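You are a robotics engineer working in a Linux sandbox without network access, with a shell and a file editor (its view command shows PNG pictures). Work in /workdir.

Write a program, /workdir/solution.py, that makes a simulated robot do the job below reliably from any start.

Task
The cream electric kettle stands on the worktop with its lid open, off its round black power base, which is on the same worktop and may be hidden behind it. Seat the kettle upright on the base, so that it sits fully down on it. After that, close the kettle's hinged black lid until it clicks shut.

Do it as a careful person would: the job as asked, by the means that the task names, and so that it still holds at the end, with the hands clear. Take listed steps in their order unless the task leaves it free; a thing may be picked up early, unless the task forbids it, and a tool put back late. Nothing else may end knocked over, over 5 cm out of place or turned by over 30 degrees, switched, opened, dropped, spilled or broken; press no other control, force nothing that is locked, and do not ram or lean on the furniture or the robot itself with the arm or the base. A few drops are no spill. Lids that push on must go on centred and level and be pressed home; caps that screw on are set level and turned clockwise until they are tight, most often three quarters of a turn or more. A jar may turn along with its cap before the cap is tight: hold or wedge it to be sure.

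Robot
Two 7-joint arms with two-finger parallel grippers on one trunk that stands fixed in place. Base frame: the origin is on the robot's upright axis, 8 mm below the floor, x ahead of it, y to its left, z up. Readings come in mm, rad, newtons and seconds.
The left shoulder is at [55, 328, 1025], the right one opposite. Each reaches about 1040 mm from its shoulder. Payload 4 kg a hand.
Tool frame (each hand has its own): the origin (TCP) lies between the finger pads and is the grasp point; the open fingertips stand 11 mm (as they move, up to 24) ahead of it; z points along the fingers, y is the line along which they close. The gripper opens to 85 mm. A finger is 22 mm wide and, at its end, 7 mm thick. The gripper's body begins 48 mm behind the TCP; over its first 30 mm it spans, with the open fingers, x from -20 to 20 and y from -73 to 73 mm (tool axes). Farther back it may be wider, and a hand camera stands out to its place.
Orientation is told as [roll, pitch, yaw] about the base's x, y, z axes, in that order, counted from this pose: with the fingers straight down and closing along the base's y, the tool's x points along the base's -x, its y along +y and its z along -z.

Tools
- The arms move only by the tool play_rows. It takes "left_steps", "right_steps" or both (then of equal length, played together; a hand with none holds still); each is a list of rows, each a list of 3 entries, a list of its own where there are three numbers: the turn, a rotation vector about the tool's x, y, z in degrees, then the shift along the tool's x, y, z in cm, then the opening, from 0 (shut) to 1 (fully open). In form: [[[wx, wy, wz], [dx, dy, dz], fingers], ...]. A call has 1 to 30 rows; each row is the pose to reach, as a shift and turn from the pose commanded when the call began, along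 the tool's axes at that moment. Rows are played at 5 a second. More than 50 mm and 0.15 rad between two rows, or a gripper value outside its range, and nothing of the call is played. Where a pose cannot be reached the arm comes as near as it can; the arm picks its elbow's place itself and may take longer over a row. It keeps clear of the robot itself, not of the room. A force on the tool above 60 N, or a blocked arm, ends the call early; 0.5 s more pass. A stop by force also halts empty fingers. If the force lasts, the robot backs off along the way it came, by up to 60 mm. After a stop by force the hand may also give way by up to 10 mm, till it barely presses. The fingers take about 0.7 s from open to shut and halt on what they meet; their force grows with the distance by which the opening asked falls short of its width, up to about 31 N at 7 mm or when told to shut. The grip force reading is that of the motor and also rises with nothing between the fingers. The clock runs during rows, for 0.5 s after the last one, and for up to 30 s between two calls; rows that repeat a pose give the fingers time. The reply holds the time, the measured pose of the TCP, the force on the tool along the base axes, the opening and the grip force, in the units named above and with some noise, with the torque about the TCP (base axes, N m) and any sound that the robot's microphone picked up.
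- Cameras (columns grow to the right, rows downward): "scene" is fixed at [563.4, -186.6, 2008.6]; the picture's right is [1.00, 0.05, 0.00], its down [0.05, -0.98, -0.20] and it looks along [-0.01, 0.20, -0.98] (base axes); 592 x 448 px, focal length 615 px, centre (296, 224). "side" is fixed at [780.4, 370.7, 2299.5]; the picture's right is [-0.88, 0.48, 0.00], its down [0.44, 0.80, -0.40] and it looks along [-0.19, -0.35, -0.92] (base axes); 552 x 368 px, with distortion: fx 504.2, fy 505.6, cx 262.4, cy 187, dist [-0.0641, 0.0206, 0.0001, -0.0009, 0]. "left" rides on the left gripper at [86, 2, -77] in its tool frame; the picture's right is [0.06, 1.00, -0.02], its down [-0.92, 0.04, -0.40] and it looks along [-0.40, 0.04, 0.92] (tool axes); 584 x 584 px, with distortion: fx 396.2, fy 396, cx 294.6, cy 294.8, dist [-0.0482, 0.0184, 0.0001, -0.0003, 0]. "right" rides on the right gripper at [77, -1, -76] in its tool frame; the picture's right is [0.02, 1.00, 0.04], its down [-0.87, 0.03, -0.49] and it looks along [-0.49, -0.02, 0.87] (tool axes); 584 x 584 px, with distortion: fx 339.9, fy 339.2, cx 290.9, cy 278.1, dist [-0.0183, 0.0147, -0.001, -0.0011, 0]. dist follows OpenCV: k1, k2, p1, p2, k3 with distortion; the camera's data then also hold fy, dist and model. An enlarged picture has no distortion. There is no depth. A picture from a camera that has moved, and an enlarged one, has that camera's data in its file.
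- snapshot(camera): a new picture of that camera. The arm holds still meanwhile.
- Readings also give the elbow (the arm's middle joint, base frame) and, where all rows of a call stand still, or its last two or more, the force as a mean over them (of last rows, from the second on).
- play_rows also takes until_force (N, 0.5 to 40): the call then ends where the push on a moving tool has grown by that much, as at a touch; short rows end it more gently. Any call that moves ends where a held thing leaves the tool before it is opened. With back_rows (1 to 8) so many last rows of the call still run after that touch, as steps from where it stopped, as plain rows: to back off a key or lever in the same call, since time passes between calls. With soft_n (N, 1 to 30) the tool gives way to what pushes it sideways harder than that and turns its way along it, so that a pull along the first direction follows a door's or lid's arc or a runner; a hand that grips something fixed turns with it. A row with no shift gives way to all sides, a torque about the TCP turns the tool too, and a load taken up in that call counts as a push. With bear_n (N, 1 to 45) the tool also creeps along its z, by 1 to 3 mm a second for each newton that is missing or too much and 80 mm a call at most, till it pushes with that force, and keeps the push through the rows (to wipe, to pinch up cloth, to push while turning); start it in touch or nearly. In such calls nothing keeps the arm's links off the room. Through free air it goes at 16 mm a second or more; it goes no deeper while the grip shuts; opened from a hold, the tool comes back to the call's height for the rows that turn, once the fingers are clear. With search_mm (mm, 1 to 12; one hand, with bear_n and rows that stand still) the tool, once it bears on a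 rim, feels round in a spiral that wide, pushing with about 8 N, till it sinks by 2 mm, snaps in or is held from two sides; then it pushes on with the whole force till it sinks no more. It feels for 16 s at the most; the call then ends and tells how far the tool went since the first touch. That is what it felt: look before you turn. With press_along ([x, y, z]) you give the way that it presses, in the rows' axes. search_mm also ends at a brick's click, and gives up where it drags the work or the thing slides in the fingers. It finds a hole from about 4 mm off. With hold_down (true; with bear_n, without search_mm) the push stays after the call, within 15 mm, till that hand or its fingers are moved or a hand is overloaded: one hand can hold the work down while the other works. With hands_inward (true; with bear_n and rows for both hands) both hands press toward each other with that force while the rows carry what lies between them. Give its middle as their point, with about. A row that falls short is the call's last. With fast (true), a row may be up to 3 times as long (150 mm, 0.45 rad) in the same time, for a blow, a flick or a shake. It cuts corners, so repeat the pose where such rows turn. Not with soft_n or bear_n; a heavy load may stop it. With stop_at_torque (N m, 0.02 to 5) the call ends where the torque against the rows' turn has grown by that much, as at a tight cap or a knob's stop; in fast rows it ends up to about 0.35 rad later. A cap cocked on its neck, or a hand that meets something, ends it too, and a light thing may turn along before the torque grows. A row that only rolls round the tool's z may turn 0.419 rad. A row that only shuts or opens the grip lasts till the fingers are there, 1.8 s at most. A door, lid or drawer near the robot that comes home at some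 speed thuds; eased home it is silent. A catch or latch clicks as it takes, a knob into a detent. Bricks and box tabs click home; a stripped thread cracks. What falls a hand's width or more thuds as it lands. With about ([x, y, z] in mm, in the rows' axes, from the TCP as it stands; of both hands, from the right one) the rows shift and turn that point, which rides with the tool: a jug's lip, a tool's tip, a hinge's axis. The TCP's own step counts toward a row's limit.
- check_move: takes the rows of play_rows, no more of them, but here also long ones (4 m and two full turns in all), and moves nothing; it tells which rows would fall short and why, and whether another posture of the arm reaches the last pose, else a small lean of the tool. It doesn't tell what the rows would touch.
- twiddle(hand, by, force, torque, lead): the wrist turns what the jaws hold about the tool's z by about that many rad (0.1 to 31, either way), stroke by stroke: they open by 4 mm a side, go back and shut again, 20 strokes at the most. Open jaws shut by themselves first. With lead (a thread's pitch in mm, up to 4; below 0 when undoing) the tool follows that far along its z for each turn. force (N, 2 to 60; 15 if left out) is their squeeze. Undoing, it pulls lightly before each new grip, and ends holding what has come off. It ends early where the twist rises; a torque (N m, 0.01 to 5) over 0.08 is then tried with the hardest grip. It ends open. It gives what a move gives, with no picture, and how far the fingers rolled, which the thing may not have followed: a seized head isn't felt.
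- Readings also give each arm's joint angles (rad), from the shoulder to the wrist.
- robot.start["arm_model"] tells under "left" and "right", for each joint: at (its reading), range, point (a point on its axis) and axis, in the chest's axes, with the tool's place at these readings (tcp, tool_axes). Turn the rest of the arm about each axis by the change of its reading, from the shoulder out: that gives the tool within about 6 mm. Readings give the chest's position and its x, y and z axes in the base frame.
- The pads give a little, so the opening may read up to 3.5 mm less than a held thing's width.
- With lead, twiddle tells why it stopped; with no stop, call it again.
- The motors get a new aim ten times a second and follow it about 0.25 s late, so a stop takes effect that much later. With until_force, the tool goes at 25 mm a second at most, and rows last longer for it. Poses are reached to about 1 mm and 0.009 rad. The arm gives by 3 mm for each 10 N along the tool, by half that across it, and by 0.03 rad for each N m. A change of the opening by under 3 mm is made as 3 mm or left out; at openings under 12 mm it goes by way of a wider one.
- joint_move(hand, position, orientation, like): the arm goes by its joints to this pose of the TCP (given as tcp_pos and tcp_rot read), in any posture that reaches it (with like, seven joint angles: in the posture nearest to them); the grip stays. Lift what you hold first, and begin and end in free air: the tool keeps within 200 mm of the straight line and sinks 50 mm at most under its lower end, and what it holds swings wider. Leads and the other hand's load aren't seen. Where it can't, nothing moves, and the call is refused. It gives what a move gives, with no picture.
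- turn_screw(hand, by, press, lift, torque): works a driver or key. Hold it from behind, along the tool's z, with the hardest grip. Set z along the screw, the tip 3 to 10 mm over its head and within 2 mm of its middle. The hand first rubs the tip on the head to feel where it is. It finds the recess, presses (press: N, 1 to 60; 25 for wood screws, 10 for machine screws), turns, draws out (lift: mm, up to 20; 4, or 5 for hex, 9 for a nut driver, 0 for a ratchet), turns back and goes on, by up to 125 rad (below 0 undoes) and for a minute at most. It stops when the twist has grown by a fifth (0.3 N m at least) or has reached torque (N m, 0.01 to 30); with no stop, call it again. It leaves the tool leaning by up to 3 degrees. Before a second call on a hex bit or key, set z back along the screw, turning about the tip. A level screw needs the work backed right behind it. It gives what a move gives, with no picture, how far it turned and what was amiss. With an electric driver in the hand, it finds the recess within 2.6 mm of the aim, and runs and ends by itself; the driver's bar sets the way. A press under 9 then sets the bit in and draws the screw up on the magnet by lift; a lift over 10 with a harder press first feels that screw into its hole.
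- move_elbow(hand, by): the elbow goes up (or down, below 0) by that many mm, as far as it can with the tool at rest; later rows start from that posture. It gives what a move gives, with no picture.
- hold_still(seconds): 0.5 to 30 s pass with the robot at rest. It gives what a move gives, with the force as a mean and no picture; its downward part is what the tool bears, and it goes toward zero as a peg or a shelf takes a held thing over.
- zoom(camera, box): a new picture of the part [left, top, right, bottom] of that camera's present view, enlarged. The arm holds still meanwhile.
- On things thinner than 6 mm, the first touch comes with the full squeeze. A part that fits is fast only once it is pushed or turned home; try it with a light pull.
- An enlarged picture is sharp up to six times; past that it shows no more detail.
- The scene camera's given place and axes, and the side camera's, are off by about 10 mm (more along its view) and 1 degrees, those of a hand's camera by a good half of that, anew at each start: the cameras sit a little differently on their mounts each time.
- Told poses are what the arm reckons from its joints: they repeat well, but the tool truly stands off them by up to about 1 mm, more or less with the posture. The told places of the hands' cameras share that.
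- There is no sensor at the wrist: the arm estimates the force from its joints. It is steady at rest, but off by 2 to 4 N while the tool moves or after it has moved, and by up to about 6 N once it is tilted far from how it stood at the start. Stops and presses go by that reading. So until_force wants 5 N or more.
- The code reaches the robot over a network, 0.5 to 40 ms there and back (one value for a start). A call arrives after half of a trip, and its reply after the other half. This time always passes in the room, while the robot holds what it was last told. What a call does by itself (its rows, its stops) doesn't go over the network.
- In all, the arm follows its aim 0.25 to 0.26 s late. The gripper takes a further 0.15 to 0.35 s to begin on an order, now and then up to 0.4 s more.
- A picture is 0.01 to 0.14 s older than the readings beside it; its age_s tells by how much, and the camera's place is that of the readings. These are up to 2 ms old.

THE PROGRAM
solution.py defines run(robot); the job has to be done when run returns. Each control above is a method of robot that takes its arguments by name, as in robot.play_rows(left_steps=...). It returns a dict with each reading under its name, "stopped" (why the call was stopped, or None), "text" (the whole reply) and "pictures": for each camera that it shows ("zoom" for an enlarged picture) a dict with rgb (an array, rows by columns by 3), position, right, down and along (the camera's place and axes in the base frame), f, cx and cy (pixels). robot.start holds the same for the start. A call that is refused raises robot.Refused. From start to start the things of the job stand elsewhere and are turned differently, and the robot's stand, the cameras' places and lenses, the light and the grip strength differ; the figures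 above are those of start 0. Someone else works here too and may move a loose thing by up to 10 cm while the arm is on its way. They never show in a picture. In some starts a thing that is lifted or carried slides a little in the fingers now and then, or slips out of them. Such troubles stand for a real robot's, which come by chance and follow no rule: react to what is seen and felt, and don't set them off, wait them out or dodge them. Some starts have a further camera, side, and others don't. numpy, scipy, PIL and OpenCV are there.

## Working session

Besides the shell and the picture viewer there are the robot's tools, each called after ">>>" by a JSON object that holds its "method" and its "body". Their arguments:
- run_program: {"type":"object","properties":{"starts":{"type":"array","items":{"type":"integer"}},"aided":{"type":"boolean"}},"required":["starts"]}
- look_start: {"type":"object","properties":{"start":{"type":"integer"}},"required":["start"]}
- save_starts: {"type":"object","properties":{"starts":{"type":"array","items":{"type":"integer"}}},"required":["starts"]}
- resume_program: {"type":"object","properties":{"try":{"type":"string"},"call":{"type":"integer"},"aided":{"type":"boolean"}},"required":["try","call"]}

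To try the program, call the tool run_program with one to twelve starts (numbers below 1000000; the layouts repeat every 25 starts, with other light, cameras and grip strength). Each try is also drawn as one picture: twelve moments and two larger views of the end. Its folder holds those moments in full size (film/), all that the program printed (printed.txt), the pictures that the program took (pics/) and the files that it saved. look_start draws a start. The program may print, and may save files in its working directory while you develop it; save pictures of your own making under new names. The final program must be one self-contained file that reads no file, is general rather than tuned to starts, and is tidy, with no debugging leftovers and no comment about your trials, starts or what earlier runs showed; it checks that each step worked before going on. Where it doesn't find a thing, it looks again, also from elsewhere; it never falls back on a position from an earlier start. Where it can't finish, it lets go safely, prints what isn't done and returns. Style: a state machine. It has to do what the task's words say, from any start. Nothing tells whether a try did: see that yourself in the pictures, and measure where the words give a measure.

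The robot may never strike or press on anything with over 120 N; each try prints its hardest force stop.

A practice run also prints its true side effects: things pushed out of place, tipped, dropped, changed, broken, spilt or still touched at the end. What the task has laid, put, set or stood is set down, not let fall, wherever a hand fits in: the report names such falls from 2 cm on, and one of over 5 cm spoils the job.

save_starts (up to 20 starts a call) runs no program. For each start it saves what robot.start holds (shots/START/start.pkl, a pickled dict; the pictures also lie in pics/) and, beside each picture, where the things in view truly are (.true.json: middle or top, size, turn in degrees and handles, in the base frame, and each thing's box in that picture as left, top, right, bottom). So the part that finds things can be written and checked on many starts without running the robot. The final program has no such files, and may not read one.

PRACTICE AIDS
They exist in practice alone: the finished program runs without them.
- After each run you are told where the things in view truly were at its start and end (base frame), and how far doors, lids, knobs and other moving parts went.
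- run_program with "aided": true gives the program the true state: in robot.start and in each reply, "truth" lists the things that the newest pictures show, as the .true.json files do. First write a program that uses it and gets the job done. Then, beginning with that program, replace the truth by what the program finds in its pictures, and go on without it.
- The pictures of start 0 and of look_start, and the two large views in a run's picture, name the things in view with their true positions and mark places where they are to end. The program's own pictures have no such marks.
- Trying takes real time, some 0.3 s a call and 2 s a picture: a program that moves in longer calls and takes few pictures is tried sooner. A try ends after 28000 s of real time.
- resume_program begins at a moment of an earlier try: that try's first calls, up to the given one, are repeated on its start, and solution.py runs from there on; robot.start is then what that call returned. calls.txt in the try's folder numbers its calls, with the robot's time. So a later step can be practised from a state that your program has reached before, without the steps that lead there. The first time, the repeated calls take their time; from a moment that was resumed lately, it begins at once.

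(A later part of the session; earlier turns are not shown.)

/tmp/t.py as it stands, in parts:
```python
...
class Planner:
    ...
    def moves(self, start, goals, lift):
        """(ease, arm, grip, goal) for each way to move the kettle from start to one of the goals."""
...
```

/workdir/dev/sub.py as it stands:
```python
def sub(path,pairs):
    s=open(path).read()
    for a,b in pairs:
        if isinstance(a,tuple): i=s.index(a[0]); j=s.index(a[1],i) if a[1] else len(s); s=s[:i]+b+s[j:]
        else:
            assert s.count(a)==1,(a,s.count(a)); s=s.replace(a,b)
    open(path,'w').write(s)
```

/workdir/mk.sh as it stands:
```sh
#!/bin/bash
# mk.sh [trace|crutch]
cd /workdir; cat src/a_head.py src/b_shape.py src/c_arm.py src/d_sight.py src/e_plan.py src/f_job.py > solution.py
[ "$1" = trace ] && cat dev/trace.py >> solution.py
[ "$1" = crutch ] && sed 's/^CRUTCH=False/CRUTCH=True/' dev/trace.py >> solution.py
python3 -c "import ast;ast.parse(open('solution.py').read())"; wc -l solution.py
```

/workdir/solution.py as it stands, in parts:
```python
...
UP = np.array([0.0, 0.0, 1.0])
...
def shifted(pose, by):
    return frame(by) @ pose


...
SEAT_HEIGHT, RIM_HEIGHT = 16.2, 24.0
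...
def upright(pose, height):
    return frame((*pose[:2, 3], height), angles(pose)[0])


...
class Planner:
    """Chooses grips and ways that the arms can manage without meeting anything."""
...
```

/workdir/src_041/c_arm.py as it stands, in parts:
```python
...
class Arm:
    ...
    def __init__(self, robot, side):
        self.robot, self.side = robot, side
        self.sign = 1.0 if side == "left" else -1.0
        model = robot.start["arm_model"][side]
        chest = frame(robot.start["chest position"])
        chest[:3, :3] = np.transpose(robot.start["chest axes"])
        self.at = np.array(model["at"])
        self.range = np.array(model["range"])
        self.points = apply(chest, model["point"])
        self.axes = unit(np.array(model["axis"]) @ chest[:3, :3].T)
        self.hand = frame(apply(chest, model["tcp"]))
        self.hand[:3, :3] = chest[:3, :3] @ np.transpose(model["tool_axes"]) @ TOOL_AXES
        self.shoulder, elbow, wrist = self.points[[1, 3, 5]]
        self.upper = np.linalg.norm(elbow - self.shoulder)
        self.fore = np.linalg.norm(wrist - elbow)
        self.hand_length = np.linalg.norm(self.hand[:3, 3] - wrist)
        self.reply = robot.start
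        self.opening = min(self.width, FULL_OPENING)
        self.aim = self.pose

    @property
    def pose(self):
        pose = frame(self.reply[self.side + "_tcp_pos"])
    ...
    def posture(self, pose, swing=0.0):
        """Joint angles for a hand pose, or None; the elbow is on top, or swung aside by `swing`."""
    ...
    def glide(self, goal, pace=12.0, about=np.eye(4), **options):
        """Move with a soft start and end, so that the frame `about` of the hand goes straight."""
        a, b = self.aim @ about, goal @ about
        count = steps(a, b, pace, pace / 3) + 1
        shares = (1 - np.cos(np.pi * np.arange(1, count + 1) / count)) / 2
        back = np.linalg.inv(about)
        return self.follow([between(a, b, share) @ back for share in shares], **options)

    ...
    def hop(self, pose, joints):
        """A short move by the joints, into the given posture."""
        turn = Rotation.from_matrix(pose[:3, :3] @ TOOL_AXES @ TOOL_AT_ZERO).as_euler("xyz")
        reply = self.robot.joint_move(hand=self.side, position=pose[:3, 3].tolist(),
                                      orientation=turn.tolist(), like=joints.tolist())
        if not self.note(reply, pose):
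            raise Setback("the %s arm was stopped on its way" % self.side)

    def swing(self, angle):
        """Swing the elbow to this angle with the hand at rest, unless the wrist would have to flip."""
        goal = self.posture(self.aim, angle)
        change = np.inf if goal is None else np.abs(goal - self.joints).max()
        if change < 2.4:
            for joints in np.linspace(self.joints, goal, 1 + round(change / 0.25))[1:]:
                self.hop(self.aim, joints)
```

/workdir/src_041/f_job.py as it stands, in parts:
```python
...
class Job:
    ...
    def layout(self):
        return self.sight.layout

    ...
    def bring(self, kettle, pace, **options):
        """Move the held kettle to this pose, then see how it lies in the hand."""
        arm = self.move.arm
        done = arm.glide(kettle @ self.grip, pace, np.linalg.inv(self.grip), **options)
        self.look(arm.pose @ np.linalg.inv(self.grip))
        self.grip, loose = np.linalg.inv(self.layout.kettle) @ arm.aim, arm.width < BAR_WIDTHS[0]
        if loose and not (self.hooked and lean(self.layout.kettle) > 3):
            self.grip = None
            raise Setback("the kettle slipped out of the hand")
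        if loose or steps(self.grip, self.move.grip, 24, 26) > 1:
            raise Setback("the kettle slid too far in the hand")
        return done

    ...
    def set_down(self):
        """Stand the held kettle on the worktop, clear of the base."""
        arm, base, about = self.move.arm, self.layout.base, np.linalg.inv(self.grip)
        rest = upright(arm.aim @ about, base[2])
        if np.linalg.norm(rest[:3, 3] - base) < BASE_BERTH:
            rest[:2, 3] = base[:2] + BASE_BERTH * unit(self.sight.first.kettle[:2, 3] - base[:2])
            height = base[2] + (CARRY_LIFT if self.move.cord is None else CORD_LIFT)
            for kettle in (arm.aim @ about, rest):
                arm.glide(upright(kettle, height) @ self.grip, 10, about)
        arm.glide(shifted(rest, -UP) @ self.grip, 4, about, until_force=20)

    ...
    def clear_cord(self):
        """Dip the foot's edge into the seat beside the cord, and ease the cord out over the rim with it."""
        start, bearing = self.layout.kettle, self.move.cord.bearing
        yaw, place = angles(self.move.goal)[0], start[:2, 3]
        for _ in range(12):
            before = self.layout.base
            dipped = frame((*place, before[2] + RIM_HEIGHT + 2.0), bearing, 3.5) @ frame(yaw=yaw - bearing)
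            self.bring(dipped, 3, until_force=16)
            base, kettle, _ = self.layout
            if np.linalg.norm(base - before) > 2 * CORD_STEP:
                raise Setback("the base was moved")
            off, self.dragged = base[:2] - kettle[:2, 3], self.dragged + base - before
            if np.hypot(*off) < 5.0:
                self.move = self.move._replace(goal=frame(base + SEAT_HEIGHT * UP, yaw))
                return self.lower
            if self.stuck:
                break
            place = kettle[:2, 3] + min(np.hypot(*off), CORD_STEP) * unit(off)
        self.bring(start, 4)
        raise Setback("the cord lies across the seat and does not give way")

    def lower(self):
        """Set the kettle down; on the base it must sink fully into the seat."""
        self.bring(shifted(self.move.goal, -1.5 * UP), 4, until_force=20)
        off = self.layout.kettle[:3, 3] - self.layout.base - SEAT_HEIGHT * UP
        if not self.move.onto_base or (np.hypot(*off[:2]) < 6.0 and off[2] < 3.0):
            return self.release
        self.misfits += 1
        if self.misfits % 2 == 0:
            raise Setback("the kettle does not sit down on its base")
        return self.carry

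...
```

```bash
cd /workdir && export OMP_NUM_THREADS=1 && cat dev/t_rsum.py; cat dev/sliptest.py; cat dev/exp9.py | cut -c1-220; 
(python3 dev/t_replay.py src n1 017_start25 017_start26- 019_start30 019_start36- 036_start13 039_start102 > /tmp/n1.log 2>&1 &) ; python3 dev/t_replay.py src n2 017_start27 017_start33- 018_start36 036_start15- 036_start17 021_start18- 016_start53 > /tmp/n2.log 2>&1; sleep 20; cat /tmp/n1.log /tmp/n2.log; ls -la /tmp/n1.pkl /tmp/n2.pkl
```

```text
import sys,pickle,numpy as np
np.set_printoptions(precision=2,suppress=True,linewidth=200)
for n in sys.argv[1:]:
    R=pickle.load(open('/tmp/%s.pkl'%n,'rb')); print(n,len(R),'failed',[r[:2] for r in R if not r[2]],'median s',np.median([r[6] for r in R]),'searches',sum(r[6]>4 for r in R))
    G=[r for r in R if r[2] and r[1]>1]; q=np.array([r[3] for r in G]); sh=q[...,0]/q[...,1]
    for k in range(3): print('  shares',np.sort(sh[:,k])[:8],np.median(sh[:,k]).round(3))
    G=[r for r in G if r[5]]
    e=np.array([r[4][0]-r[5][0] for r in G]); run=np.array([r[0] for r in G])
    for x in set(run): e[run==x]-=np.median(e[run==x],0)
    d=np.hypot(e[:,0],e[:,1]); print('  base',[(G[i][0][4:],G[i][1],round(float(d[i]),1)) for i in np.argsort(-d)[:6]])
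    d=np.array([r[4][2]-r[5][2] for r in G]); print('  lid',[(G[i][0][4:],G[i][1],round(float(d[i]),1)) for i in np.argsort(-abs(d))[:6]])

_carry=Job.carry
def carry(s):
    d=np.hypot(*(s.layout.kettle[:2,3]-s.layout.base[:2])); k=int(s.layout.base[0])%3
    if s.move.onto_base and not hasattr(s,'did') and s.legs>0 and d<(400,170,30)[k]:
        s.did=True; print('  PLAN slip test at %.0f'%d)
        s.move.arm.grip(48); s.move.arm.grip(0); s.bring(s.layout.kettle,5)
    return _carry(s)
Job.carry=carry

def _begin(robot):
    job=_job(robot,1,70,132,-30,(124,33,.5)); s=job.sight
    r=robot.snapshot(camera='left'); T=_tl(r['truth'],tuple(s.layout))
    s.look(T,False); s.look(s.layout,False); arm=job.move.arm
    job.grip=np.linalg.inv(s.layout.kettle)@arm.aim
    return job
def run(robot):
    job=_begin(robot)
    for i in range(3):
        job.move=job.move._replace(goal=frame(job.layout.base+SEAT_HEIGHT*UP,angles(job.layout.kettle)[0])); job.misfits=0
        nxt=job.lower(); print('The next',nxt.__name__,job.layout.kettle[:3,3]-job.layout.base,lean(job.layout.kettle),job.layout.base)
        if nxt.__name__=='release': job.release(); print('The seated',job.seated,job.layout.kettle[:3,3]-job.layout.base,lean(job.layout.kettle)); break
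-rw-r--r-- 1 agent agent 117542 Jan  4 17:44 /tmp/n2.pklls: cannot access '/tmp/n1.pkl': No such file or directory
```

```bash
cd /workdir && sleep 15; python3 dev/t_rsum.py n1 n2; grep -n -A40 CLEAR_CORD runs/036_start13/log.txt | cut -c1-260 | head -40; grep PLAN runs/036_start13/log.txt runs/042_start608238/log.txt
```

```text
41:CLEAR_CORD
42-    play left 187.2 [889.5, 131.5, 1116.4] F [0.5, -2.5, -10.7] w 27.6 35.8 [ 0.9  1.1  0.9  1.2 -1.6 -0.5 -1.3]    
43-  look 13 True x1 [(142, 152), (225, 317), (114, 174)] 0.9s ERR base [ 1.1  0.5 -0.8] ket [ 2.8 -2.9  1.1] yaw 0.2 lean 3.0/3 lid 3.0/2.9 byaw 98.0 [891.  67.] off [ 25.8 -41.8  26. ]
44-    play left 190.1 [881.0, 146.7, 1116.2] F [-0.4, -1.4, -9.6] w 27.6 35.9 [ 0.9  1.1  0.9  1.3 -1.5 -0.4 -1.4]    
45-  look 14 True x1 [(115, 131), (246, 328), (118, 174)] 1.0s ERR base [ 1.   0.5 -0.8] ket [ 2.9 -3.4  1.3] yaw 0.1 lean 3.4/3 lid 3.0/2.9 byaw 98.0 [891.  67.] off [ 18.  -28.3  26.1]
46-    play left 193.0 [872.6, 158.7, 1115.8] F [1.6, -3.2, -9.8] w 27.6 35.6 [ 0.9  1.1  1.   1.3 -1.4 -0.4 -1.5]    
47-  look 15 True x1 [(107, 133), (261, 324), (121, 174)] 0.9s ERR base [ 1.   0.4 -0.8] ket [ 3.  -3.8  1.6] yaw 0.1 lean 3.6/3 lid 3.1/2.9 byaw 98.0 [891.  67.] off [ 10.2 -16.7  26.4]
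48-    play left 195.9 [865.5, 171.5, 1115.7] F [1.8, -3.9, -9.1] w 27.6 35.5 [ 0.9  1.   1.   1.4 -1.3 -0.4 -1.7]    
49-  look 16 True x1 [(116, 158), (270, 310), (122, 174)] 1.0s ERR base [ 1.1  0.5 -0.8] ket [ 3.9 -4.9  2. ] yaw -0.3 lean 3.8/4 lid 3.1/2.9 byaw 97.0 [891.  69.] off [ 3.  -6.9 26.8]
50-    play left 198.2 [863.6, 178.0, 1114.9] F [2.3, -4.1, -9.8] w 27.6 35.5 [ 0.9  1.   1.   1.4 -1.2 -0.4 -1.7]    
51-  look 17 True x1 [(126, 166), (274, 311), (122, 172)] 1.0s ERR base [ 1.1  1.1 -0.8] ket [ 4.1 -4.1  1.3] yaw -0.3 lean 3.8/4 lid 3.0/2.9 byaw 95.0 [891.  71.] off [ 1.1 -2.6 26.1]
52-LOWER
53-    play left 200.6 [868.2, 170.9, 1112.4] F [1.7, -2.9, -6.6] w 27.6 36.0 [ 0.9  1.1  1.   1.4 -1.4 -0.4 -1.5]    
54-  look 18 True x1 [(119, 157), (272, 301), (113, 172)] 1.0s ERR base [ 1.   0.7 -0.8] ket [1.8 0.6 0.6] yaw 0.5 lean 0.9/0 lid 3.0/2.9 byaw 94.0 [891.  72.] off [ 1.4 -1.6 17.4]
55-RELEASE
56-    play left 204.3 [867.6, 171.8, 1111.0] F [-0.4, -3.1, -1.0] w 38.8 0.1 [ 0.9  1.1  1.   1.4 -1.3 -0.4 -1.5]    
57-    play left 206.6 [864.0, 155.3, 1114.1] F [-1.0, -2.0, -0.3] w 38.8 0.1 [ 1.   1.1  1.   1.3 -1.5 -0.4 -1.1]    
58-    play left 208.1 [864.0, 155.4, 1114.2] F [-1.1, -1.9, -0.3] w 49.9 0.0 [ 1.   1.1  1.   1.3 -1.5 -0.4 -1.1]    
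59-    play left 212.9 [768.8, 123.9, 1113.5] F [0.1, -2.7, -1.1] w 49.9 0.0 [ 1.2  1.   1.1  1.6 -1.4 -0.5 -1.2]    
60-  look 19 True x1 [(161, 197), (626, 653), (124, 178)] 1.0s ERR base [ 1.3  0.3 -0.8] ket [ 0.2 -0.1  0.2] yaw -0.3 lean 0.2/0 lid 2.8/2.9 byaw 94.0 [891.  72.] off [ 2.1 -1.9 17. ]
61-PRESS_LID
62-    play left 221.5 [769.2, 123.9, 1112.9] F [-0.4, -1.8, -2.0] w 0.0 29.1 [ 0.6  0.8  0.   1.6 -1.1 -1.1 -0.9]    
63-  look 20 True x1 [(184, 222), (530, 559), (144, 207)] 1.0s ERR base [ 1.2  0.2 -0.8] ket [ 0.4 -0.2 -0.1] yaw -0.3 lean 0.2/0 lid 2.7/2.9 byaw 94.0 [891.  72.] off [ 2.3 -1.9 16.7]
64-  look 21 True x1 [(184, 222), (544, 576), (151, 195)] 1.0s ERR base [ 1.   0.3 -0.6] ket [ 0.2 -0.1 -0.3] yaw -0.5 lean 0.2/0 lid 3.0/2.9 byaw 94.0 [891.  72.] off [ 2.4 -1.9 16.4]
65-  look 22 True x1 [(182, 210), (484, 520), (132, 187)] 1.0s ERR base [ 1.   0.2 -0.4] ket [ 0.1 -0.2  0. ] yaw -0.4 lean 0.1/0 lid 2.9/2.9 byaw 94.0 [891.  72.] off [ 2.3 -1.8 16.5]
66-  look 23 True x1 [(181, 212), (359, 368), (63, 86)] 1.0s ERR base [ 0.9  0.2 -0.4] ket [ 0.2 -0.2 -0.2] yaw -0.4 lean 0.2/0 lid 2.9/2.9 byaw 94.0 [891.  72.] off [ 2.4 -1.9 16.2]
67-    play left 237.8 [890.5, 57.7, 1177.3] F [2.3, -3.8, 5.2] w 0.0 26.8 [ 0.5  0.8  0.   1.2 -1.  -0.6  0.9]    
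68-    play left 240.7 [890.5, 56.7, 1174.4] F [5.6, -5.6, 10.2] w 0.0 25.8 [ 0.5  0.8  0.   1.2 -1.  -0.6  0.9]  click  heard: click
69-    play left 242.2 [890.1, 59.5, 1203.5] F [-0.6, -2.1, -0.4] w 0.0 28.7 [ 0.5  0.8  0.   1.1 -1.2 -0.5  1.1]    
70-  look 24 True x1 [(179, 211), (357, 367), (60, 65)] 1.1s ERR base [ 0.9  0.3 -0.3] ket [ 0.1 -0.2 -0.2] yaw -0.5 lean 0.1/0 lid 0.1/-0.0 byaw 94.0 [891.  72.] off [ 2.4 -1.9 16.2]
71-FINISH
72-  look 25 True x1 [(270, 314), (652, 690), (169, 190)] 1.2s ERR base [ 1.1  0.2 -0.7] ket [ 0.3 -0.1  0.2] yaw -0.5 lean 0.2/0 lid -0.0/-0.0 byaw -176.0 [891.  72.] off [ 2.3 -1.7 16.5]
73-The kettle is seated on its base.
74-The lid is shut.
runs/036_start13/log.txt:  PLAN cord 120 36 0.54
runs/036_start13/log.txt:  PLAN 23.7 left offset 94 from [620.9  84.4 918.3] 1 to [892.6  67.6 934.5] 105 swing 45 1.7s
runs/042_start608238/log.txt:  PLAN cord 120 45 0.52
runs/042_start608238/log.txt:  PLAN 24.7 left offset 94 from [619.7  85.3 919.2] 1 to [891.5  68.9 935.4] 105 swing 30 1.8sTraceback (most recent call last):
  File "/workdir/dev/t_rsum.py", line 4, in <module>
    R=pickle.load(open('/tmp/%s.pkl'%n,'rb')); print(n,len(R),'failed',[r[:2] for r in R if not r[2]],'median s',np.median([r[6] for r in R]),'searches',sum(r[6]>4 for r in R))
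                  ~~~~^^^^^^^^^^^^^^^^^^^^^^
FileNotFoundError: [Errno 2] No such file or directory: '/tmp/n1.pkl'
```

```bash
cd /workdir && sleep 30; pgrep -af t_replay; cat /tmp/n1.log; python3 dev/t_rsum.py n1 n2
```

```text
n1 205 failed [] median s 0.7549706599999979 searches 10
  shares [0.67 0.7  0.73 0.74 0.75 0.76 0.76 0.76] 0.865
  shares [0.6  0.62 0.7  0.71 0.71 0.71 0.72 0.73] 0.879
  shares [0.51 0.59 0.61 0.62 0.63 0.65 0.66 0.66] 0.811
  base [('start26-', 2, 0.9), ('start30', 2, 0.8), ('start36-', 37, 0.8), ('start36-', 35, 0.7), ('start26-', 10, 0.7), ('start36-', 36, 0.7)]
  lid [('start26-', 10, -1.3), ('start26-', 24, 1.2), ('start26-', 11, 1.1), ('start26-', 25, 1.0), ('start26-', 22, 0.9), ('start26-', 13, 0.9)]
n2 216 failed [] median s 0.6477552504999977 searches 8
  shares [0.56 0.56 0.56 0.56 0.56 0.56 0.58 0.58] 0.814
  shares [0.57 0.58 0.59 0.62 0.62 0.62 0.66 0.69] 0.895
  shares [0.63 0.65 0.65 0.66 0.68 0.69 0.7  0.71] 0.838
  base [('start33-', 18, 1.3), ('start27', 14, 1.1), ('start27', 13, 1.1), ('start27', 9, 1.1), ('start27', 17, 1.1), ('start27', 18, 1.0)]
  lid [('start17', 23, -3.8), ('start15-', 30, 1.5), ('start15-', 31, 1.5), ('start27', 11, -1.5), ('start15-', 32, 1.5), ('start15-', 8, -1.4)]
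```

```bash
cd /workdir && cat > dev/exp10.py <<'EOF'

_landings=Planner.landings
def landings(s,hold):
    return [m for m in _landings(s,hold) if m.arm.side=='right']
Planner.landings=landings
EOF
./mk.sh trace && cat dev/exp10.py >> solution.py
```

```text
1358 solution.py
```

>>> {"method": "run_program", "body": {"starts": [13,38,63,608238], "aided": true}}

```text
start 13: the program ran to its end; ended at 360 s after 248 calls; force stops 0; side effects: none; picture: runs/046_start13/film.png
truly, at the start (base frame, mm): kettle middle [651.0, 84.0, 1017.0], turned 1.0 degrees; kettle base top [891.0, 67.0, 936.0], turned -172.0 degrees; kettle lid middle [673.0, 85.0, 1176.0], turned to 82.0 degrees (shut 0.0, open 82.0); sponge middle [523.0, 265.0, 936.0]; towel warmer door middle [694.0, -361.0, 1118.0], turned to 0.0 degrees (shut 0.0, open 110.0); towel warmer switch middle [701.0, -510.0, 953.0], turned to -7.0 degrees (shut -7.0, open 7.0)
truly, at the end (base frame, mm): kettle middle [874.0, 90.0, 1033.0], turned 132.0 degrees; kettle base top [891.0, 70.0, 936.0], turned -175.0 degrees; kettle lid middle [892.0, 69.0, 1134.0], turned to -0.0 degrees (shut 0.0, open 82.0); towel warmer door middle [694.0, -361.0, 1118.0], turned to 0.0 degrees (shut 0.0, open 110.0); sponge middle [523.0, 265.0, 936.0]; dish cloth middle [850.0, -354.0, 1260.0], its own corners [[710.0, -224.0, 1261.0], [719.0, -484.0, 1261.0], [981.0, -479.0, 1260.0], [973.0, -219.0, 1262.0]], 100% lying open
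truly, parts that move: kettle lid turns from 0 (shut) to 82 (open) degrees: 82 at the start, -0 to 82 on the way, -0 at the end; towel warmer door turns from 0 (shut) to 110 (open) degrees: 0 at the start, 0 to 0 on the way, 0 at the end; towel warmer switch turns from -7 (shut) to 7 (open) degrees: -7 at the start, -7 to -7 on the way, -7 at the end; kettle switch turns from 0 (shut) to 14 (open) degrees: -0 at the start, -0 to -0 on the way, 0 at the end; soap dispenser pump slides from 0 (shut) to 13 (open) mm: -0 at the start, -0 to -0 on the way, -0 at the end
  PLAN cord 120 36 0.52
  PLAN 16.6 left offset 94 from [620.6  84.4 918.2] 1 to [619.5  90.7 918.2] 105 swing 0 2.2s
  PLAN 34.9 right offset 70 from [620.7  90.3 917.8] 105 to [892.   67.5 934.3] 132 swing -45 2.0s
The kettle is seated on its base.
The lid is shut.

start 38: the program ran to its end; ended at 362 s after 251 calls; force stops 0; side effects: none; picture: runs/046_start38/film.png
truly, at the start (base frame, mm): kettle middle [651.0, 84.0, 1017.0], turned 1.0 degrees; kettle base top [891.0, 67.0, 936.0], turned -172.0 degrees; kettle lid middle [673.0, 85.0, 1176.0], turned to 82.0 degrees (shut 0.0, open 82.0); sponge middle [523.0, 265.0, 936.0]; towel warmer door middle [694.0, -361.0, 1118.0], turned to 0.0 degrees (shut 0.0, open 110.0); towel warmer switch middle [701.0, -510.0, 953.0], turned to -7.0 degrees (shut -7.0, open 7.0)
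truly, at the end (base frame, mm): kettle middle [872.0, 89.0, 1033.0], turned 132.0 degrees; kettle base top [891.0, 70.0, 936.0], turned -174.0 degrees; kettle lid middle [891.0, 68.0, 1134.0], turned to -0.0 degrees (shut 0.0, open 82.0); towel warmer door middle [694.0, -361.0, 1118.0], turned to 0.0 degrees (shut 0.0, open 110.0); sponge middle [523.0, 265.0, 936.0]; dish cloth middle [850.0, -354.0, 1260.0], its own corners [[710.0, -224.0, 1261.0], [719.0, -484.0, 1261.0], [981.0, -479.0, 1260.0], [973.0, -219.0, 1262.0]], 100% lying open
truly, parts that move: kettle lid turns from 0 (shut) to 82 (open) degrees: 82 at the start, -0 to 82 on the way, -0 at the end; towel warmer door turns from 0 (shut) to 110 (open) degrees: 0 at the start, 0 to 0 on the way, 0 at the end; towel warmer switch turns from -7 (shut) to 7 (open) degrees: -7 at the start, -7 to -7 on the way, -7 at the end; tap spout turns from 0 (shut) to 60 (open) degrees: 0 at the start, 0 to 0 on the way, 0 at the end; kettle switch turns from 0 (shut) to 14 (open) degrees: -0 at the start, -0 to -0 on the way, 0 at the end; soap dispenser pump slides from 0 (shut) to 13 (open) mm: -0 at the start, -0 to -0 on the way, -0 at the end
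  PLAN cord 120 33 0.57
  PLAN 16.6 left offset 94 from [619.4  84.3 919.1] 1 to [625.   86.7 919.1] 105 swing 0 2.3s
  PLAN 34.9 right offset 70 from [625.5  86.4 918.9] 105 to [891.2  67.3 935.2] 132 swing -45 2.1s
The kettle is seated on its base.
The lid is shut.

start 63: the program ran to its end; ended at 378 s after 255 calls; force stops 0; side effects: none; picture: runs/046_start63/film.png
truly, at the start (base frame, mm): kettle middle [651.0, 84.0, 1017.0], turned 1.0 degrees; kettle base top [891.0, 67.0, 936.0], turned -172.0 degrees; kettle lid middle [673.0, 85.0, 1176.0], turned to 82.0 degrees (shut 0.0, open 82.0); sponge middle [523.0, 265.0, 936.0]; towel warmer door middle [694.0, -361.0, 1118.0], turned to 0.0 degrees (shut 0.0, open 110.0); towel warmer switch middle [701.0, -510.0, 953.0], turned to -7.0 degrees (shut -7.0, open 7.0)
truly, at the end (base frame, mm): kettle middle [877.0, 101.0, 1033.0], turned 131.0 degrees; kettle base top [893.0, 80.0, 936.0], turned 178.0 degrees; kettle lid middle [895.0, 79.0, 1134.0], turned to -0.0 degrees (shut 0.0, open 82.0); towel warmer door middle [694.0, -361.0, 1118.0], turned to 0.0 degrees (shut 0.0, open 110.0); sponge middle [523.0, 265.0, 936.0]; dish cloth middle [850.0, -354.0, 1260.0], its own corners [[710.0, -224.0, 1261.0], [719.0, -484.0, 1261.0], [981.0, -479.0, 1260.0], [973.0, -219.0, 1262.0]], 100% lying open
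truly, parts that move: kettle lid turns from 0 (shut) to 82 (open) degrees: 82 at the start, -0 to 82 on the way, -0 at the end; towel warmer door turns from 0 (shut) to 110 (open) degrees: 0 at the start, 0 to 0 on the way, 0 at the end; towel warmer switch turns from -7 (shut) to 7 (open) degrees: -7 at the start, -7 to -7 on the way, -7 at the end; tap spout turns from 0 (shut) to 60 (open) degrees: 0 at the start, 0 to 0 on the way, 0 at the end; kettle switch turns from 0 (shut) to 14 (open) degrees: -0 at the start, -0 to -0 on the way, -0 at the end; soap dispenser pump slides from 0 (shut) to 13 (open) mm: -0 at the start, -0 to -0 on the way, -0 at the end
  PLAN cord 120 48 0.45
  PLAN 16.0 left offset 94 from [619.7  84.3 919.9] 1 to [620.4  78.2 919.9] 105 swing 0 2.3s
  PLAN 34.9 right offset 70 from [622.5  77.7 920.6] 105 to [891.6  67.3 936. ] 132 swing -45 2.1s
The kettle is seated on its base.
The lid is shut.

start 608238: the program ran to its end; ended at 600 s after 416 calls; force stops 0; side effects: kettle base was pushed out of place; picture: runs/046_start608238/film.png
truly, at the start (base frame, mm): kettle middle [651.0, 84.0, 1017.0], turned 1.0 degrees; kettle base top [891.0, 67.0, 936.0], turned -172.0 degrees; kettle lid middle [673.0, 85.0, 1176.0], turned to 82.0 degrees (shut 0.0, open 82.0); towel warmer door middle [694.0, -361.0, 1118.0], turned to 0.0 degrees (shut 0.0, open 110.0); sponge middle [523.0, 265.0, 936.0]; dish cloth middle [850.0, -354.0, 1260.0], its own corners [[710.0, -224.0, 1261.0], [719.0, -484.0, 1261.0], [981.0, -479.0, 1260.0], [973.0, -219.0, 1262.0]], 100% lying open; top right counter drawer middle [713.0, -387.0, 797.0], slid to 0.0 (shut 0.0, open 475.0); kettle switch middle [677.0, -12.0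, 941.0], turned to -0.0 degrees (shut 0.0, open 14.0)
truly, at the end (base frame, mm): kettle middle [832.0, 133.0, 1033.0], turned 141.0 degrees; kettle base top [854.0, 115.0, 936.0], turned 155.0 degrees; kettle lid middle [854.0, 115.0, 1134.0], turned to -0.0 degrees (shut 0.0, open 82.0); towel warmer door middle [694.0, -361.0, 1118.0], turned to 0.0 degrees (shut 0.0, open 110.0); sponge middle [523.0, 265.0, 936.0]; dish cloth middle [850.0, -354.0, 1260.0], its own corners [[710.0, -224.0, 1261.0], [719.0, -484.0, 1261.0], [981.0, -479.0, 1260.0], [973.0, -219.0, 1262.0]], 100% lying open
truly, parts that move: kettle lid turns from 0 (shut) to 82 (open) degrees: 82 at the start, -0 to 82 on the way, -0 at the end; towel warmer door turns from 0 (shut) to 110 (open) degrees: 0 at the start, 0 to 0 on the way, 0 at the end; top right counter drawer slides from 0 (shut) to 475 (open) mm: 0 at the start, 0 to 0 on the way, 0 at the end; kettle switch turns from 0 (shut) to 14 (open) degrees: -0 at the start, -0 to -0 on the way, 0 at the end; soap dispenser pump slides from 0 (shut) to 13 (open) mm: -0 at the start, -0 to -0 on the way, -0 at the end
  PLAN cord 120 45 0.53
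  PLAN 16.5 left offset 94 from [619.7  85.2 919.3] 1 to [620.6  88.1 919.3] 105 swing 0 2.2s
  PLAN 17.0 left offset 94 from [570.9  27.3 919.2] 0 to [620.6  88.1 919.2] 105 swing 0 2.3s
  PLAN 34.9 right offset 70 from [621.3  86.3 920. ] 105 to [891.3  68.1 935.4] 132 swing -45 2.2s
Setback in carry: the kettle slid too far in the hand
  PLAN cord 96 54 0.58
  PLAN 36.8 right offset 70 from [677.9  99.4 919.7] 139 to [854.2 112.1 935.6] 141 swing -30 1.6s
The kettle is seated on its base.
The lid is shut.
```

```bash
cd /workdir && awk '/PLAN 34.9/{p=1} p' runs/046_start608238/log.txt | sed -E 's/\[\([0-9, ()]*\]//; s/ERR base [^k]*//' | cut -c1-210 | head -60
```

```text
  PLAN 34.9 right offset 70 from [621.3  86.3 920. ] 105 to [891.3  68.1 935.4] 132 swing -45 2.2s
    play right 215.8 [430.3, -270.2, 1290.0] F [1.1, 1.7, -0.4] w 50.4 0.1 [-0.7 -0.3  0.   1.9  1.9 -1.4 -1.5]    
  look 13 True x1  0.8s ket [-0.7  0.6  1.1] yaw 0.4 lean 0.1/0 lid 81.6/81.9 byaw -172.0 [891.  67.] off [-269.8   18.2    1. ]
  look 14 True x1  0.8s ket [-0.9  0.9  0.8] yaw 0.2 lean 0.2/0 lid 81.9/81.9 byaw 98.0 [891.  67.] off [-270.1   18.5    0.7]
GRASP
    play right 259.3 [548.6, 174.2, 1099.7] F [0.3, 1.6, -1.0] w 50.0 0.0 [ 1.3  0.9  0.   1.4 -1.4 -1.4  2.4]    
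  look 15 True x1  0.8s ket [-0.7  0.8  0.6] yaw 0.2 lean 0.2/0 lid 82.2/81.9 byaw 98.0 [891.  67.] off [-269.9   18.5    0.5]
    play right 262.6 [593.8, 170.1, 1099.4] F [-0.6, 2.1, 0.1] w 50.4 0.2 [ 1.2  0.9  0.1  1.4 -1.4 -1.3  2.4]    
  look 16 True x1  0.7s ket [-0.7  0.8  0.8] yaw 0.2 lean 0.2/0 lid 82.2/81.9 byaw 98.0 [891.  67.] off [-269.9   18.4    0.7]
    play right 264.9 [594.0, 170.1, 1099.5] F [-0.5, 2.0, 0.1] w 39.2 0.1 [ 1.2  0.9  0.1  1.4 -1.4 -1.3  2.4]    
    play right 266.7 [593.5, 170.5, 1098.9] F [0.7, 1.1, -0.2] w 39.2 0.1 [ 1.2  0.9  0.1  1.4 -1.4 -1.3  2.6]    
    play right 268.9 [594.0, 169.9, 1097.9] F [0.6, 0.4, -2.8] w 29.0 26.9 [ 1.2  0.9  0.1  1.4 -1.4 -1.3  2.5]    
LIFT
    play right 270.6 [593.9, 170.6, 1112.4] F [-0.1, 1.6, -9.5] w 29.0 26.8 [ 1.2  0.9  0.1  1.4 -1.4 -1.3  2.6]    
  look 17 True x1  0.7s ket [-0.1  0.4 -0.5] yaw -0.1 lean 0.4/1 lid 83.0/81.9 byaw 98.0 [891.  67.] off [-268.2   16.    15.4]
CARRY
    play right 272.9 [594.9, 169.9, 1134.5] F [1.7, 1.2, -10.5] w 29.0 27.2 [ 1.2  0.9  0.1  1.4 -1.4 -1.3  2.6]    
  look 18 True x1  0.8s ket [0.5 0.  0.4] yaw -0.2 lean 0.7/1 lid 82.2/81.9 byaw 98.0 [891.  67.] off [-266.6   15.4   38.3]
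CARRY
    play right 276.7 [681.1, 112.9, 1133.1] F [-0.8, 2.0, -10.3] w 29.0 26.6 [ 1.   0.7  0.1  1.6 -0.9 -1.   2.3]    
  look 19 True x1  0.7s ket [-0.7  0.2  1.3] yaw 0.4 lean 0.7/1 lid 81.7/81.8 byaw 98.0 [891.  67.] off [-164.2  -32.7   37.2]
CARRY
    play right 280.2 [767.7, 53.8, 1132.7] F [-0.1, 2.1, -8.6] w 28.7 26.8 [ 0.6  0.7  0.1  1.6 -0.2 -0.8  1.8]    
  look 20 True x1  0.8s ket [-1.3 -1.4  0.3] yaw -0.4 lean 1.3/1 lid 81.9/81.8 byaw 98.0 [891.  67.] off [-61.1 -79.6  36.2]
CARRY
    play right 289.2 [849.2, 94.2, 1134.3] F [0.6, 1.9, -9.1] w 28.7 26.6 [ 1.   1.1  1.   1.3 -0.1 -0.6  1. ]    
  look 21 True x1  0.7s ket [2.1 2.3 0.8] yaw 0.1 lean 1.3/1 lid 82.0/81.9 byaw 98.0 [891.  67.] off [ 24.9 -35.5  37.7]
CARRY
    play right 291.0 [847.8, 92.9, 1134.3] F [1.3, 2.0, -9.1] w 28.7 26.8 [ 1.   1.   0.9  1.3 -0.  -0.6  1. ]    
  look 22 True x1  0.7s ket [-0.8  2.   0.4] yaw 0.1 lean 0.4/0 lid 82.0/81.9 byaw 98.0 [891.  67.] off [ 20.5 -37.5  36.2]
CARRY
CLEAR_CORD
    play right 293.4 [841.8, 101.9, 1119.1] F [1.6, 0.0, -7.2] w 28.7 26.8 [ 1.   1.1  1.   1.3 -0.1 -0.6  1. ]    
  look 23 True x1  0.7s ket [ 4.3 -2.   2. ] yaw -0.4 lean 3.4/4 lid 81.9/81.9 byaw 98.0 [891.  67.] off [ 21.9 -35.8  26.8]
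    play right 296.1 [835.9, 116.3, 1117.5] F [1.1, -0.1, -8.2] w 28.7 27.0 [ 1.   1.1  1.   1.3 -0.  -0.6  1. ]    
  look 24 True x1  0.7s ket [ 5.5 -2.9  3.1] yaw 0.1 lean 4.2/5 lid 82.1/81.9 byaw 98.0 [891.  67.] off [ 17.7 -23.   26.9]
    play right 298.9 [829.6, 128.0, 1117.5] F [1.3, -2.2, -8.2] w 28.0 26.6 [ 1.   1.   0.9  1.3  0.  -0.6  1. ]    
  look 25 True x1  0.7s ket [ 7.7 -3.9  4. ] yaw -0.0 lean 5.5/6 lid 82.3/81.9 byaw 97.0 [892.  69.] off [ 12.2 -16.2  28.8]
    play right 301.6 [826.4, 137.2, 1118.7] F [2.0, 0.0, -9.4] w 26.9 26.6 [ 1.   1.   0.8  1.3  0.2 -0.5  0.9]    
  look 26 True x1  0.7s ket [ 7.6 -6.   4.6] yaw -0.1 lean 6.2/7 lid 82.5/82.0 byaw 95.0 [893.  71.] off [  7.7 -13.4  31.4]
    play right 304.3 [823.4, 144.9, 1116.5] F [2.0, -0.8, -9.1] w 26.2 26.4 [ 0.9  0.9  0.7  1.3  0.4 -0.5  0.8]    
  look 27 True x1  0.7s ket [ 7.6 -2.8  3.8] yaw 0.1 lean 4.9/5 lid 82.3/82.0 byaw 91.0 [894.  76.] off [ 4.1 -4.7 26.6]
    play right 306.9 [825.0, 149.8, 1119.4] F [1.8, 0.2, -8.8] w 26.2 26.8 [ 0.8  0.9  0.6  1.2  0.6 -0.5  0.7]    
  look 28 True x1  0.7s ket [ 5.3 -2.6  2.8] yaw 0.3 lean 3.9/4 lid 82.2/82.0 byaw 89.0 [893.  79.] off [ 4.3 -2.1 27.6]
LOWER
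    play right 309.2 [828.3, 143.8, 1116.2] F [0.8, 1.7, -3.9] w 25.9 26.8 [ 0.7  0.9  0.5  1.2  0.7 -0.5  0.6]    
  look 29 True x1  0.7s ket [3.8 1.5 1.7] yaw -0.1 lean 2.6/3 lid 82.3/81.9 byaw 89.0 [893.  80.] off [ 5.  -1.1 20.5]
CARRY
    play right 311.4 [837.8, 144.7, 1121.1] F [-0.6, 0.9, -9.6] w 25.9 27.3 [ 0.7  0.9  0.4  1.1  1.  -0.4  0.4]    
  look 30 True x1  0.7s ket [ 0.1 -0.1  1.2] yaw 0.3 lean 0.4/1 lid 82.3/81.9 byaw 88.0 [893.  80.] off [ 6. -4. 23.]
CARRY
    play right 314.0 [840.0, 145.0, 1119.3] F [0.9, 0.0, -8.1] w 25.9 26.9 [ 0.7  0.9  0.4  1.1  1.  -0.4  0.4] stopped in row 4 (right hand): the arm was blocked; the commanded pose is now the measured one   
  look 31 True x1  0.7s ket [-1.4 -0.2  1.5] yaw 0.2 lean 0.9/1 lid 82.5/81.9 byaw 87.0 [892.  82.] off [ 5.7 -4.1 20.2]
CARRY
    play right 316.1 [838.5, 145.5, 1116.9] F [1.7, 1.9, -7.1] w 25.9 27.0 [ 0.7  0.9  0.4  1.1  1.  -0.4  0.4]    
  look 32 True x1  0.7s ket [-0.5 -0.6  1.2] yaw -0.4 lean 0.6/1 lid 82.3/81.9 byaw 87.0 [892.  81.] off [ 5.7 -5.4 18.9]
CARRY
    play right 318.9 [840.1, 145.4, 1117.6] F [0.1, 0.5, -8.2] w 25.9 26.6 [ 0.6  0.9  0.4  1.1  1.1 -0.3  0.3] stopped in row 5 (right hand): the arm was blocked; the commanded pose is now the measured one   
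  look 33 True x1  0.7s ket [-1.5 -0.4  0.6] yaw 0.3 lean 1.1/1 lid 82.4/81.8 byaw 87.0 [892.  81.] off [ 5.3 -6.5 19.2]
Setback in carry: the kettle slid too far in the hand
```

View /workdir/runs/046_start608238/film.png

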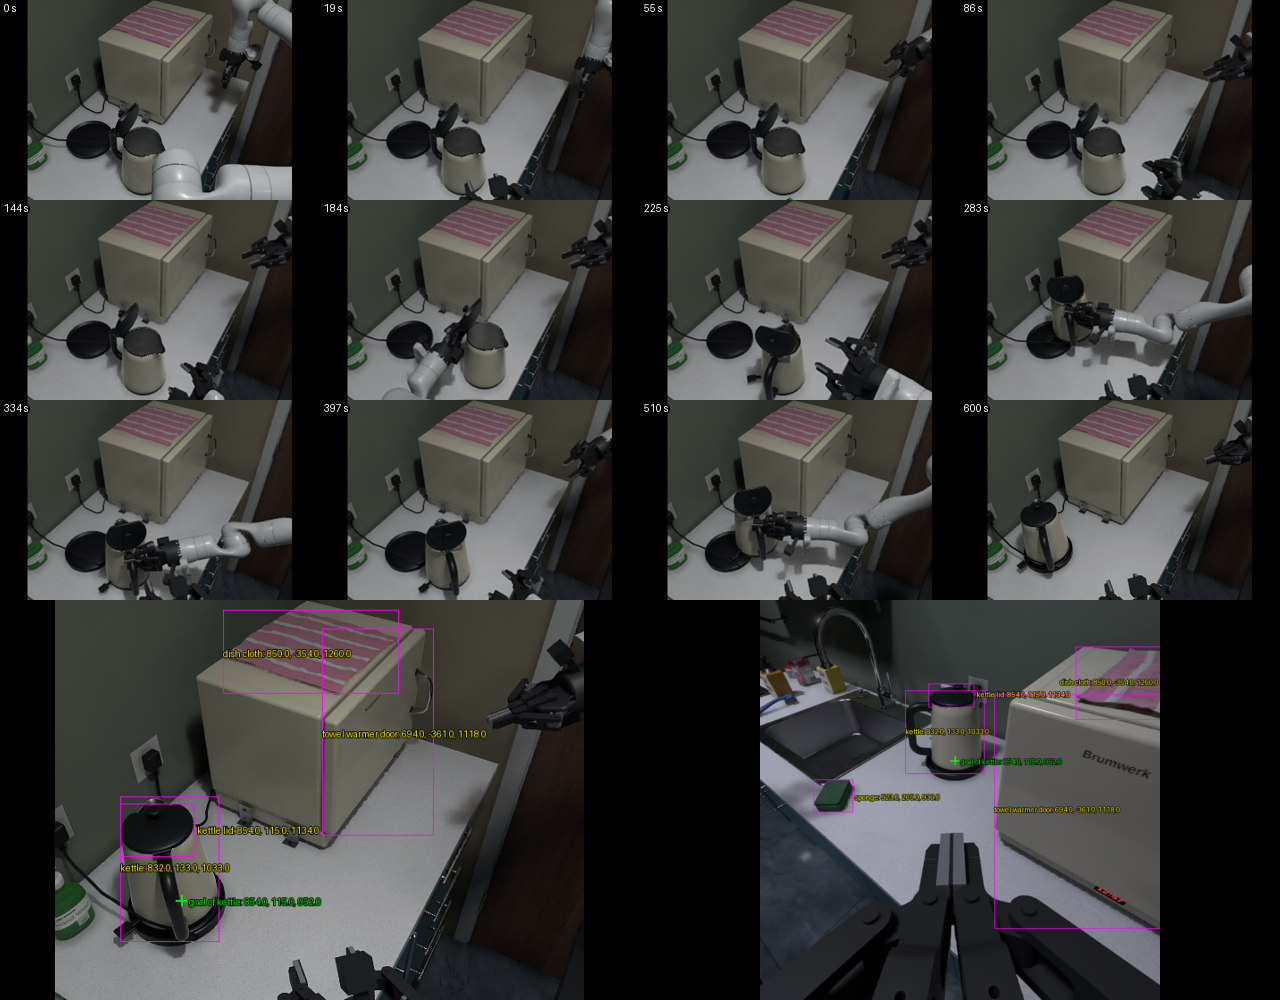

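```bash
cd /workdir && awk '/Setback in carry/{p=1} p' runs/046_start608238/log.txt | sed -E 's/\[\([0-9, ()]*\]//; s/ERR base [^k]*//' | cut -c1-200 | head -8; python3 - <<'EOF'
exec(open('dev/sub.py').read())
sub('src/c_arm.py',[
("""        self.aim = self.pose

    @property
    def pose(self):""","""        self.aim, self.swung = self.pose, 0

    @property
    def pose(self):"""),
("""        goal = self.posture(self.aim, angle)
        change""","""        goal, self.swung = self.posture(self.aim, angle), angle
        change"""),
("""                self.hop(self.aim, joints)
""","""                self.hop(self.aim, joints)

    def brace(self):
        \"\"\"Renew the elbow's swing, which the arm lets creep back as it moves.\"\"\"
        if self.swung:
            self.swing(self.swung)
"""),
])
sub('src/f_job.py',[
("""        arm = self.move.arm
        done = arm.glide(kettle @ self.grip""","""        arm = self.move.arm
        arm.brace()
        done = arm.glide(kettle @ self.grip"""),
("""            for kettle in (arm.aim @ about, rest):
""","""            arm.brace()
            for kettle in (arm.aim @ about, rest):
"""),
("""            if np.hypot(*off) < 5.0:
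""","""            if np.hypot(*off) < 5.0 + 0.2 * np.linalg.norm(self.dragged):
"""),
("""        self.bring(shifted(self.move.goal, -1.5 * UP), 4, until_force=20)
        off = self.layout.kettle[:3, 3] - self.layout.base - SEAT_HEIGHT * UP
        if not self.move.onto_base or (np.hypot(*off[:2]) < 6.0 and off[2] < 3.0):
            return self.release
""","""        goal = shifted(self.move.goal, -1.5 * UP)
        for _ in range(2):
            self.bring(goal, 4, until_force=20)
            off = self.layout.kettle[:3, 3] - self.layout.base - SEAT_HEIGHT * UP
            if not self.move.onto_base or self.seated or (np.hypot(*off[:2]) < 6.0 and off[2] < 3.0):
                return self.release
            # With its foot pushed aside, the kettle hangs askew till the hand has followed it.
            goal = upright(self.layout.kettle, goal[2, 3])
"""),
])
EOF
./mk.sh trace && cat dev/exp10.py >> solution.py; grep -h "PLAN.*swing -\?[346]" runs/0[123]*/log.txt | awk '{print $3,$5,$(NF-3),$(NF-1)}' | sort | uniq -c
```

```text
Setback in carry: the kettle slid too far in the hand
RECOVER
    play right 321.7 [842.0, 145.6, 1118.6] F [0.6, 0.8, -7.1] w 25.9 26.9 [ 0.6  0.9  0.3  1.   1.3 -0.3  0.2] stopped in row 5 (right hand): the arm was blocked; the commanded pose is now the measur
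    play right 327.3 [607.4, 154.1, 1153.2] F [-0.2, 0.7, -9.6] w 25.9 26.7 [ 1.3  0.5  0.8  1.8  0.4 -0.4  0.9]    
    play right 331.1 [607.1, 154.0, 1099.6] F [0.4, 0.8, -0.3] w 25.5 26.2 [ 1.3  0.6  0.9  1.9  0.3 -0.6  1. ]    
    play right 333.7 [607.1, 154.2, 1098.6] F [1.1, 1.2, 0.2] w 39.2 0.0 [ 1.3  0.6  0.8  1.9  0.3 -0.6  1. ]    
    play right 336.5 [608.8, 153.8, 1096.4] F [0.6, 1.1, -1.1] w 39.2 0.0 [ 1.7  1.   1.2  1.8 -0.5 -0.5  1.1]    
    play right 337.8 [608.8, 153.8, 1096.3] F [0.3, 0.6, -1.2] w 50.4 0.1 [ 1.7  1.   1.2  1.8 -0.5 -0.5  1.1]    
1369 solution.py
      5 left -70 -174 -30
      1 left 70 123 45
      2 left 70 132 30
      1 left 82 105 30
      6 left 82 105 45
      1 left 82 114 45
      1 left 94 105 30
      6 left 94 105 45
      4 left 94 105 60
      3 right 70 123 -30
      3 right 70 123 -60
      3 right 70 132 30
      4 right 94 114 30
```

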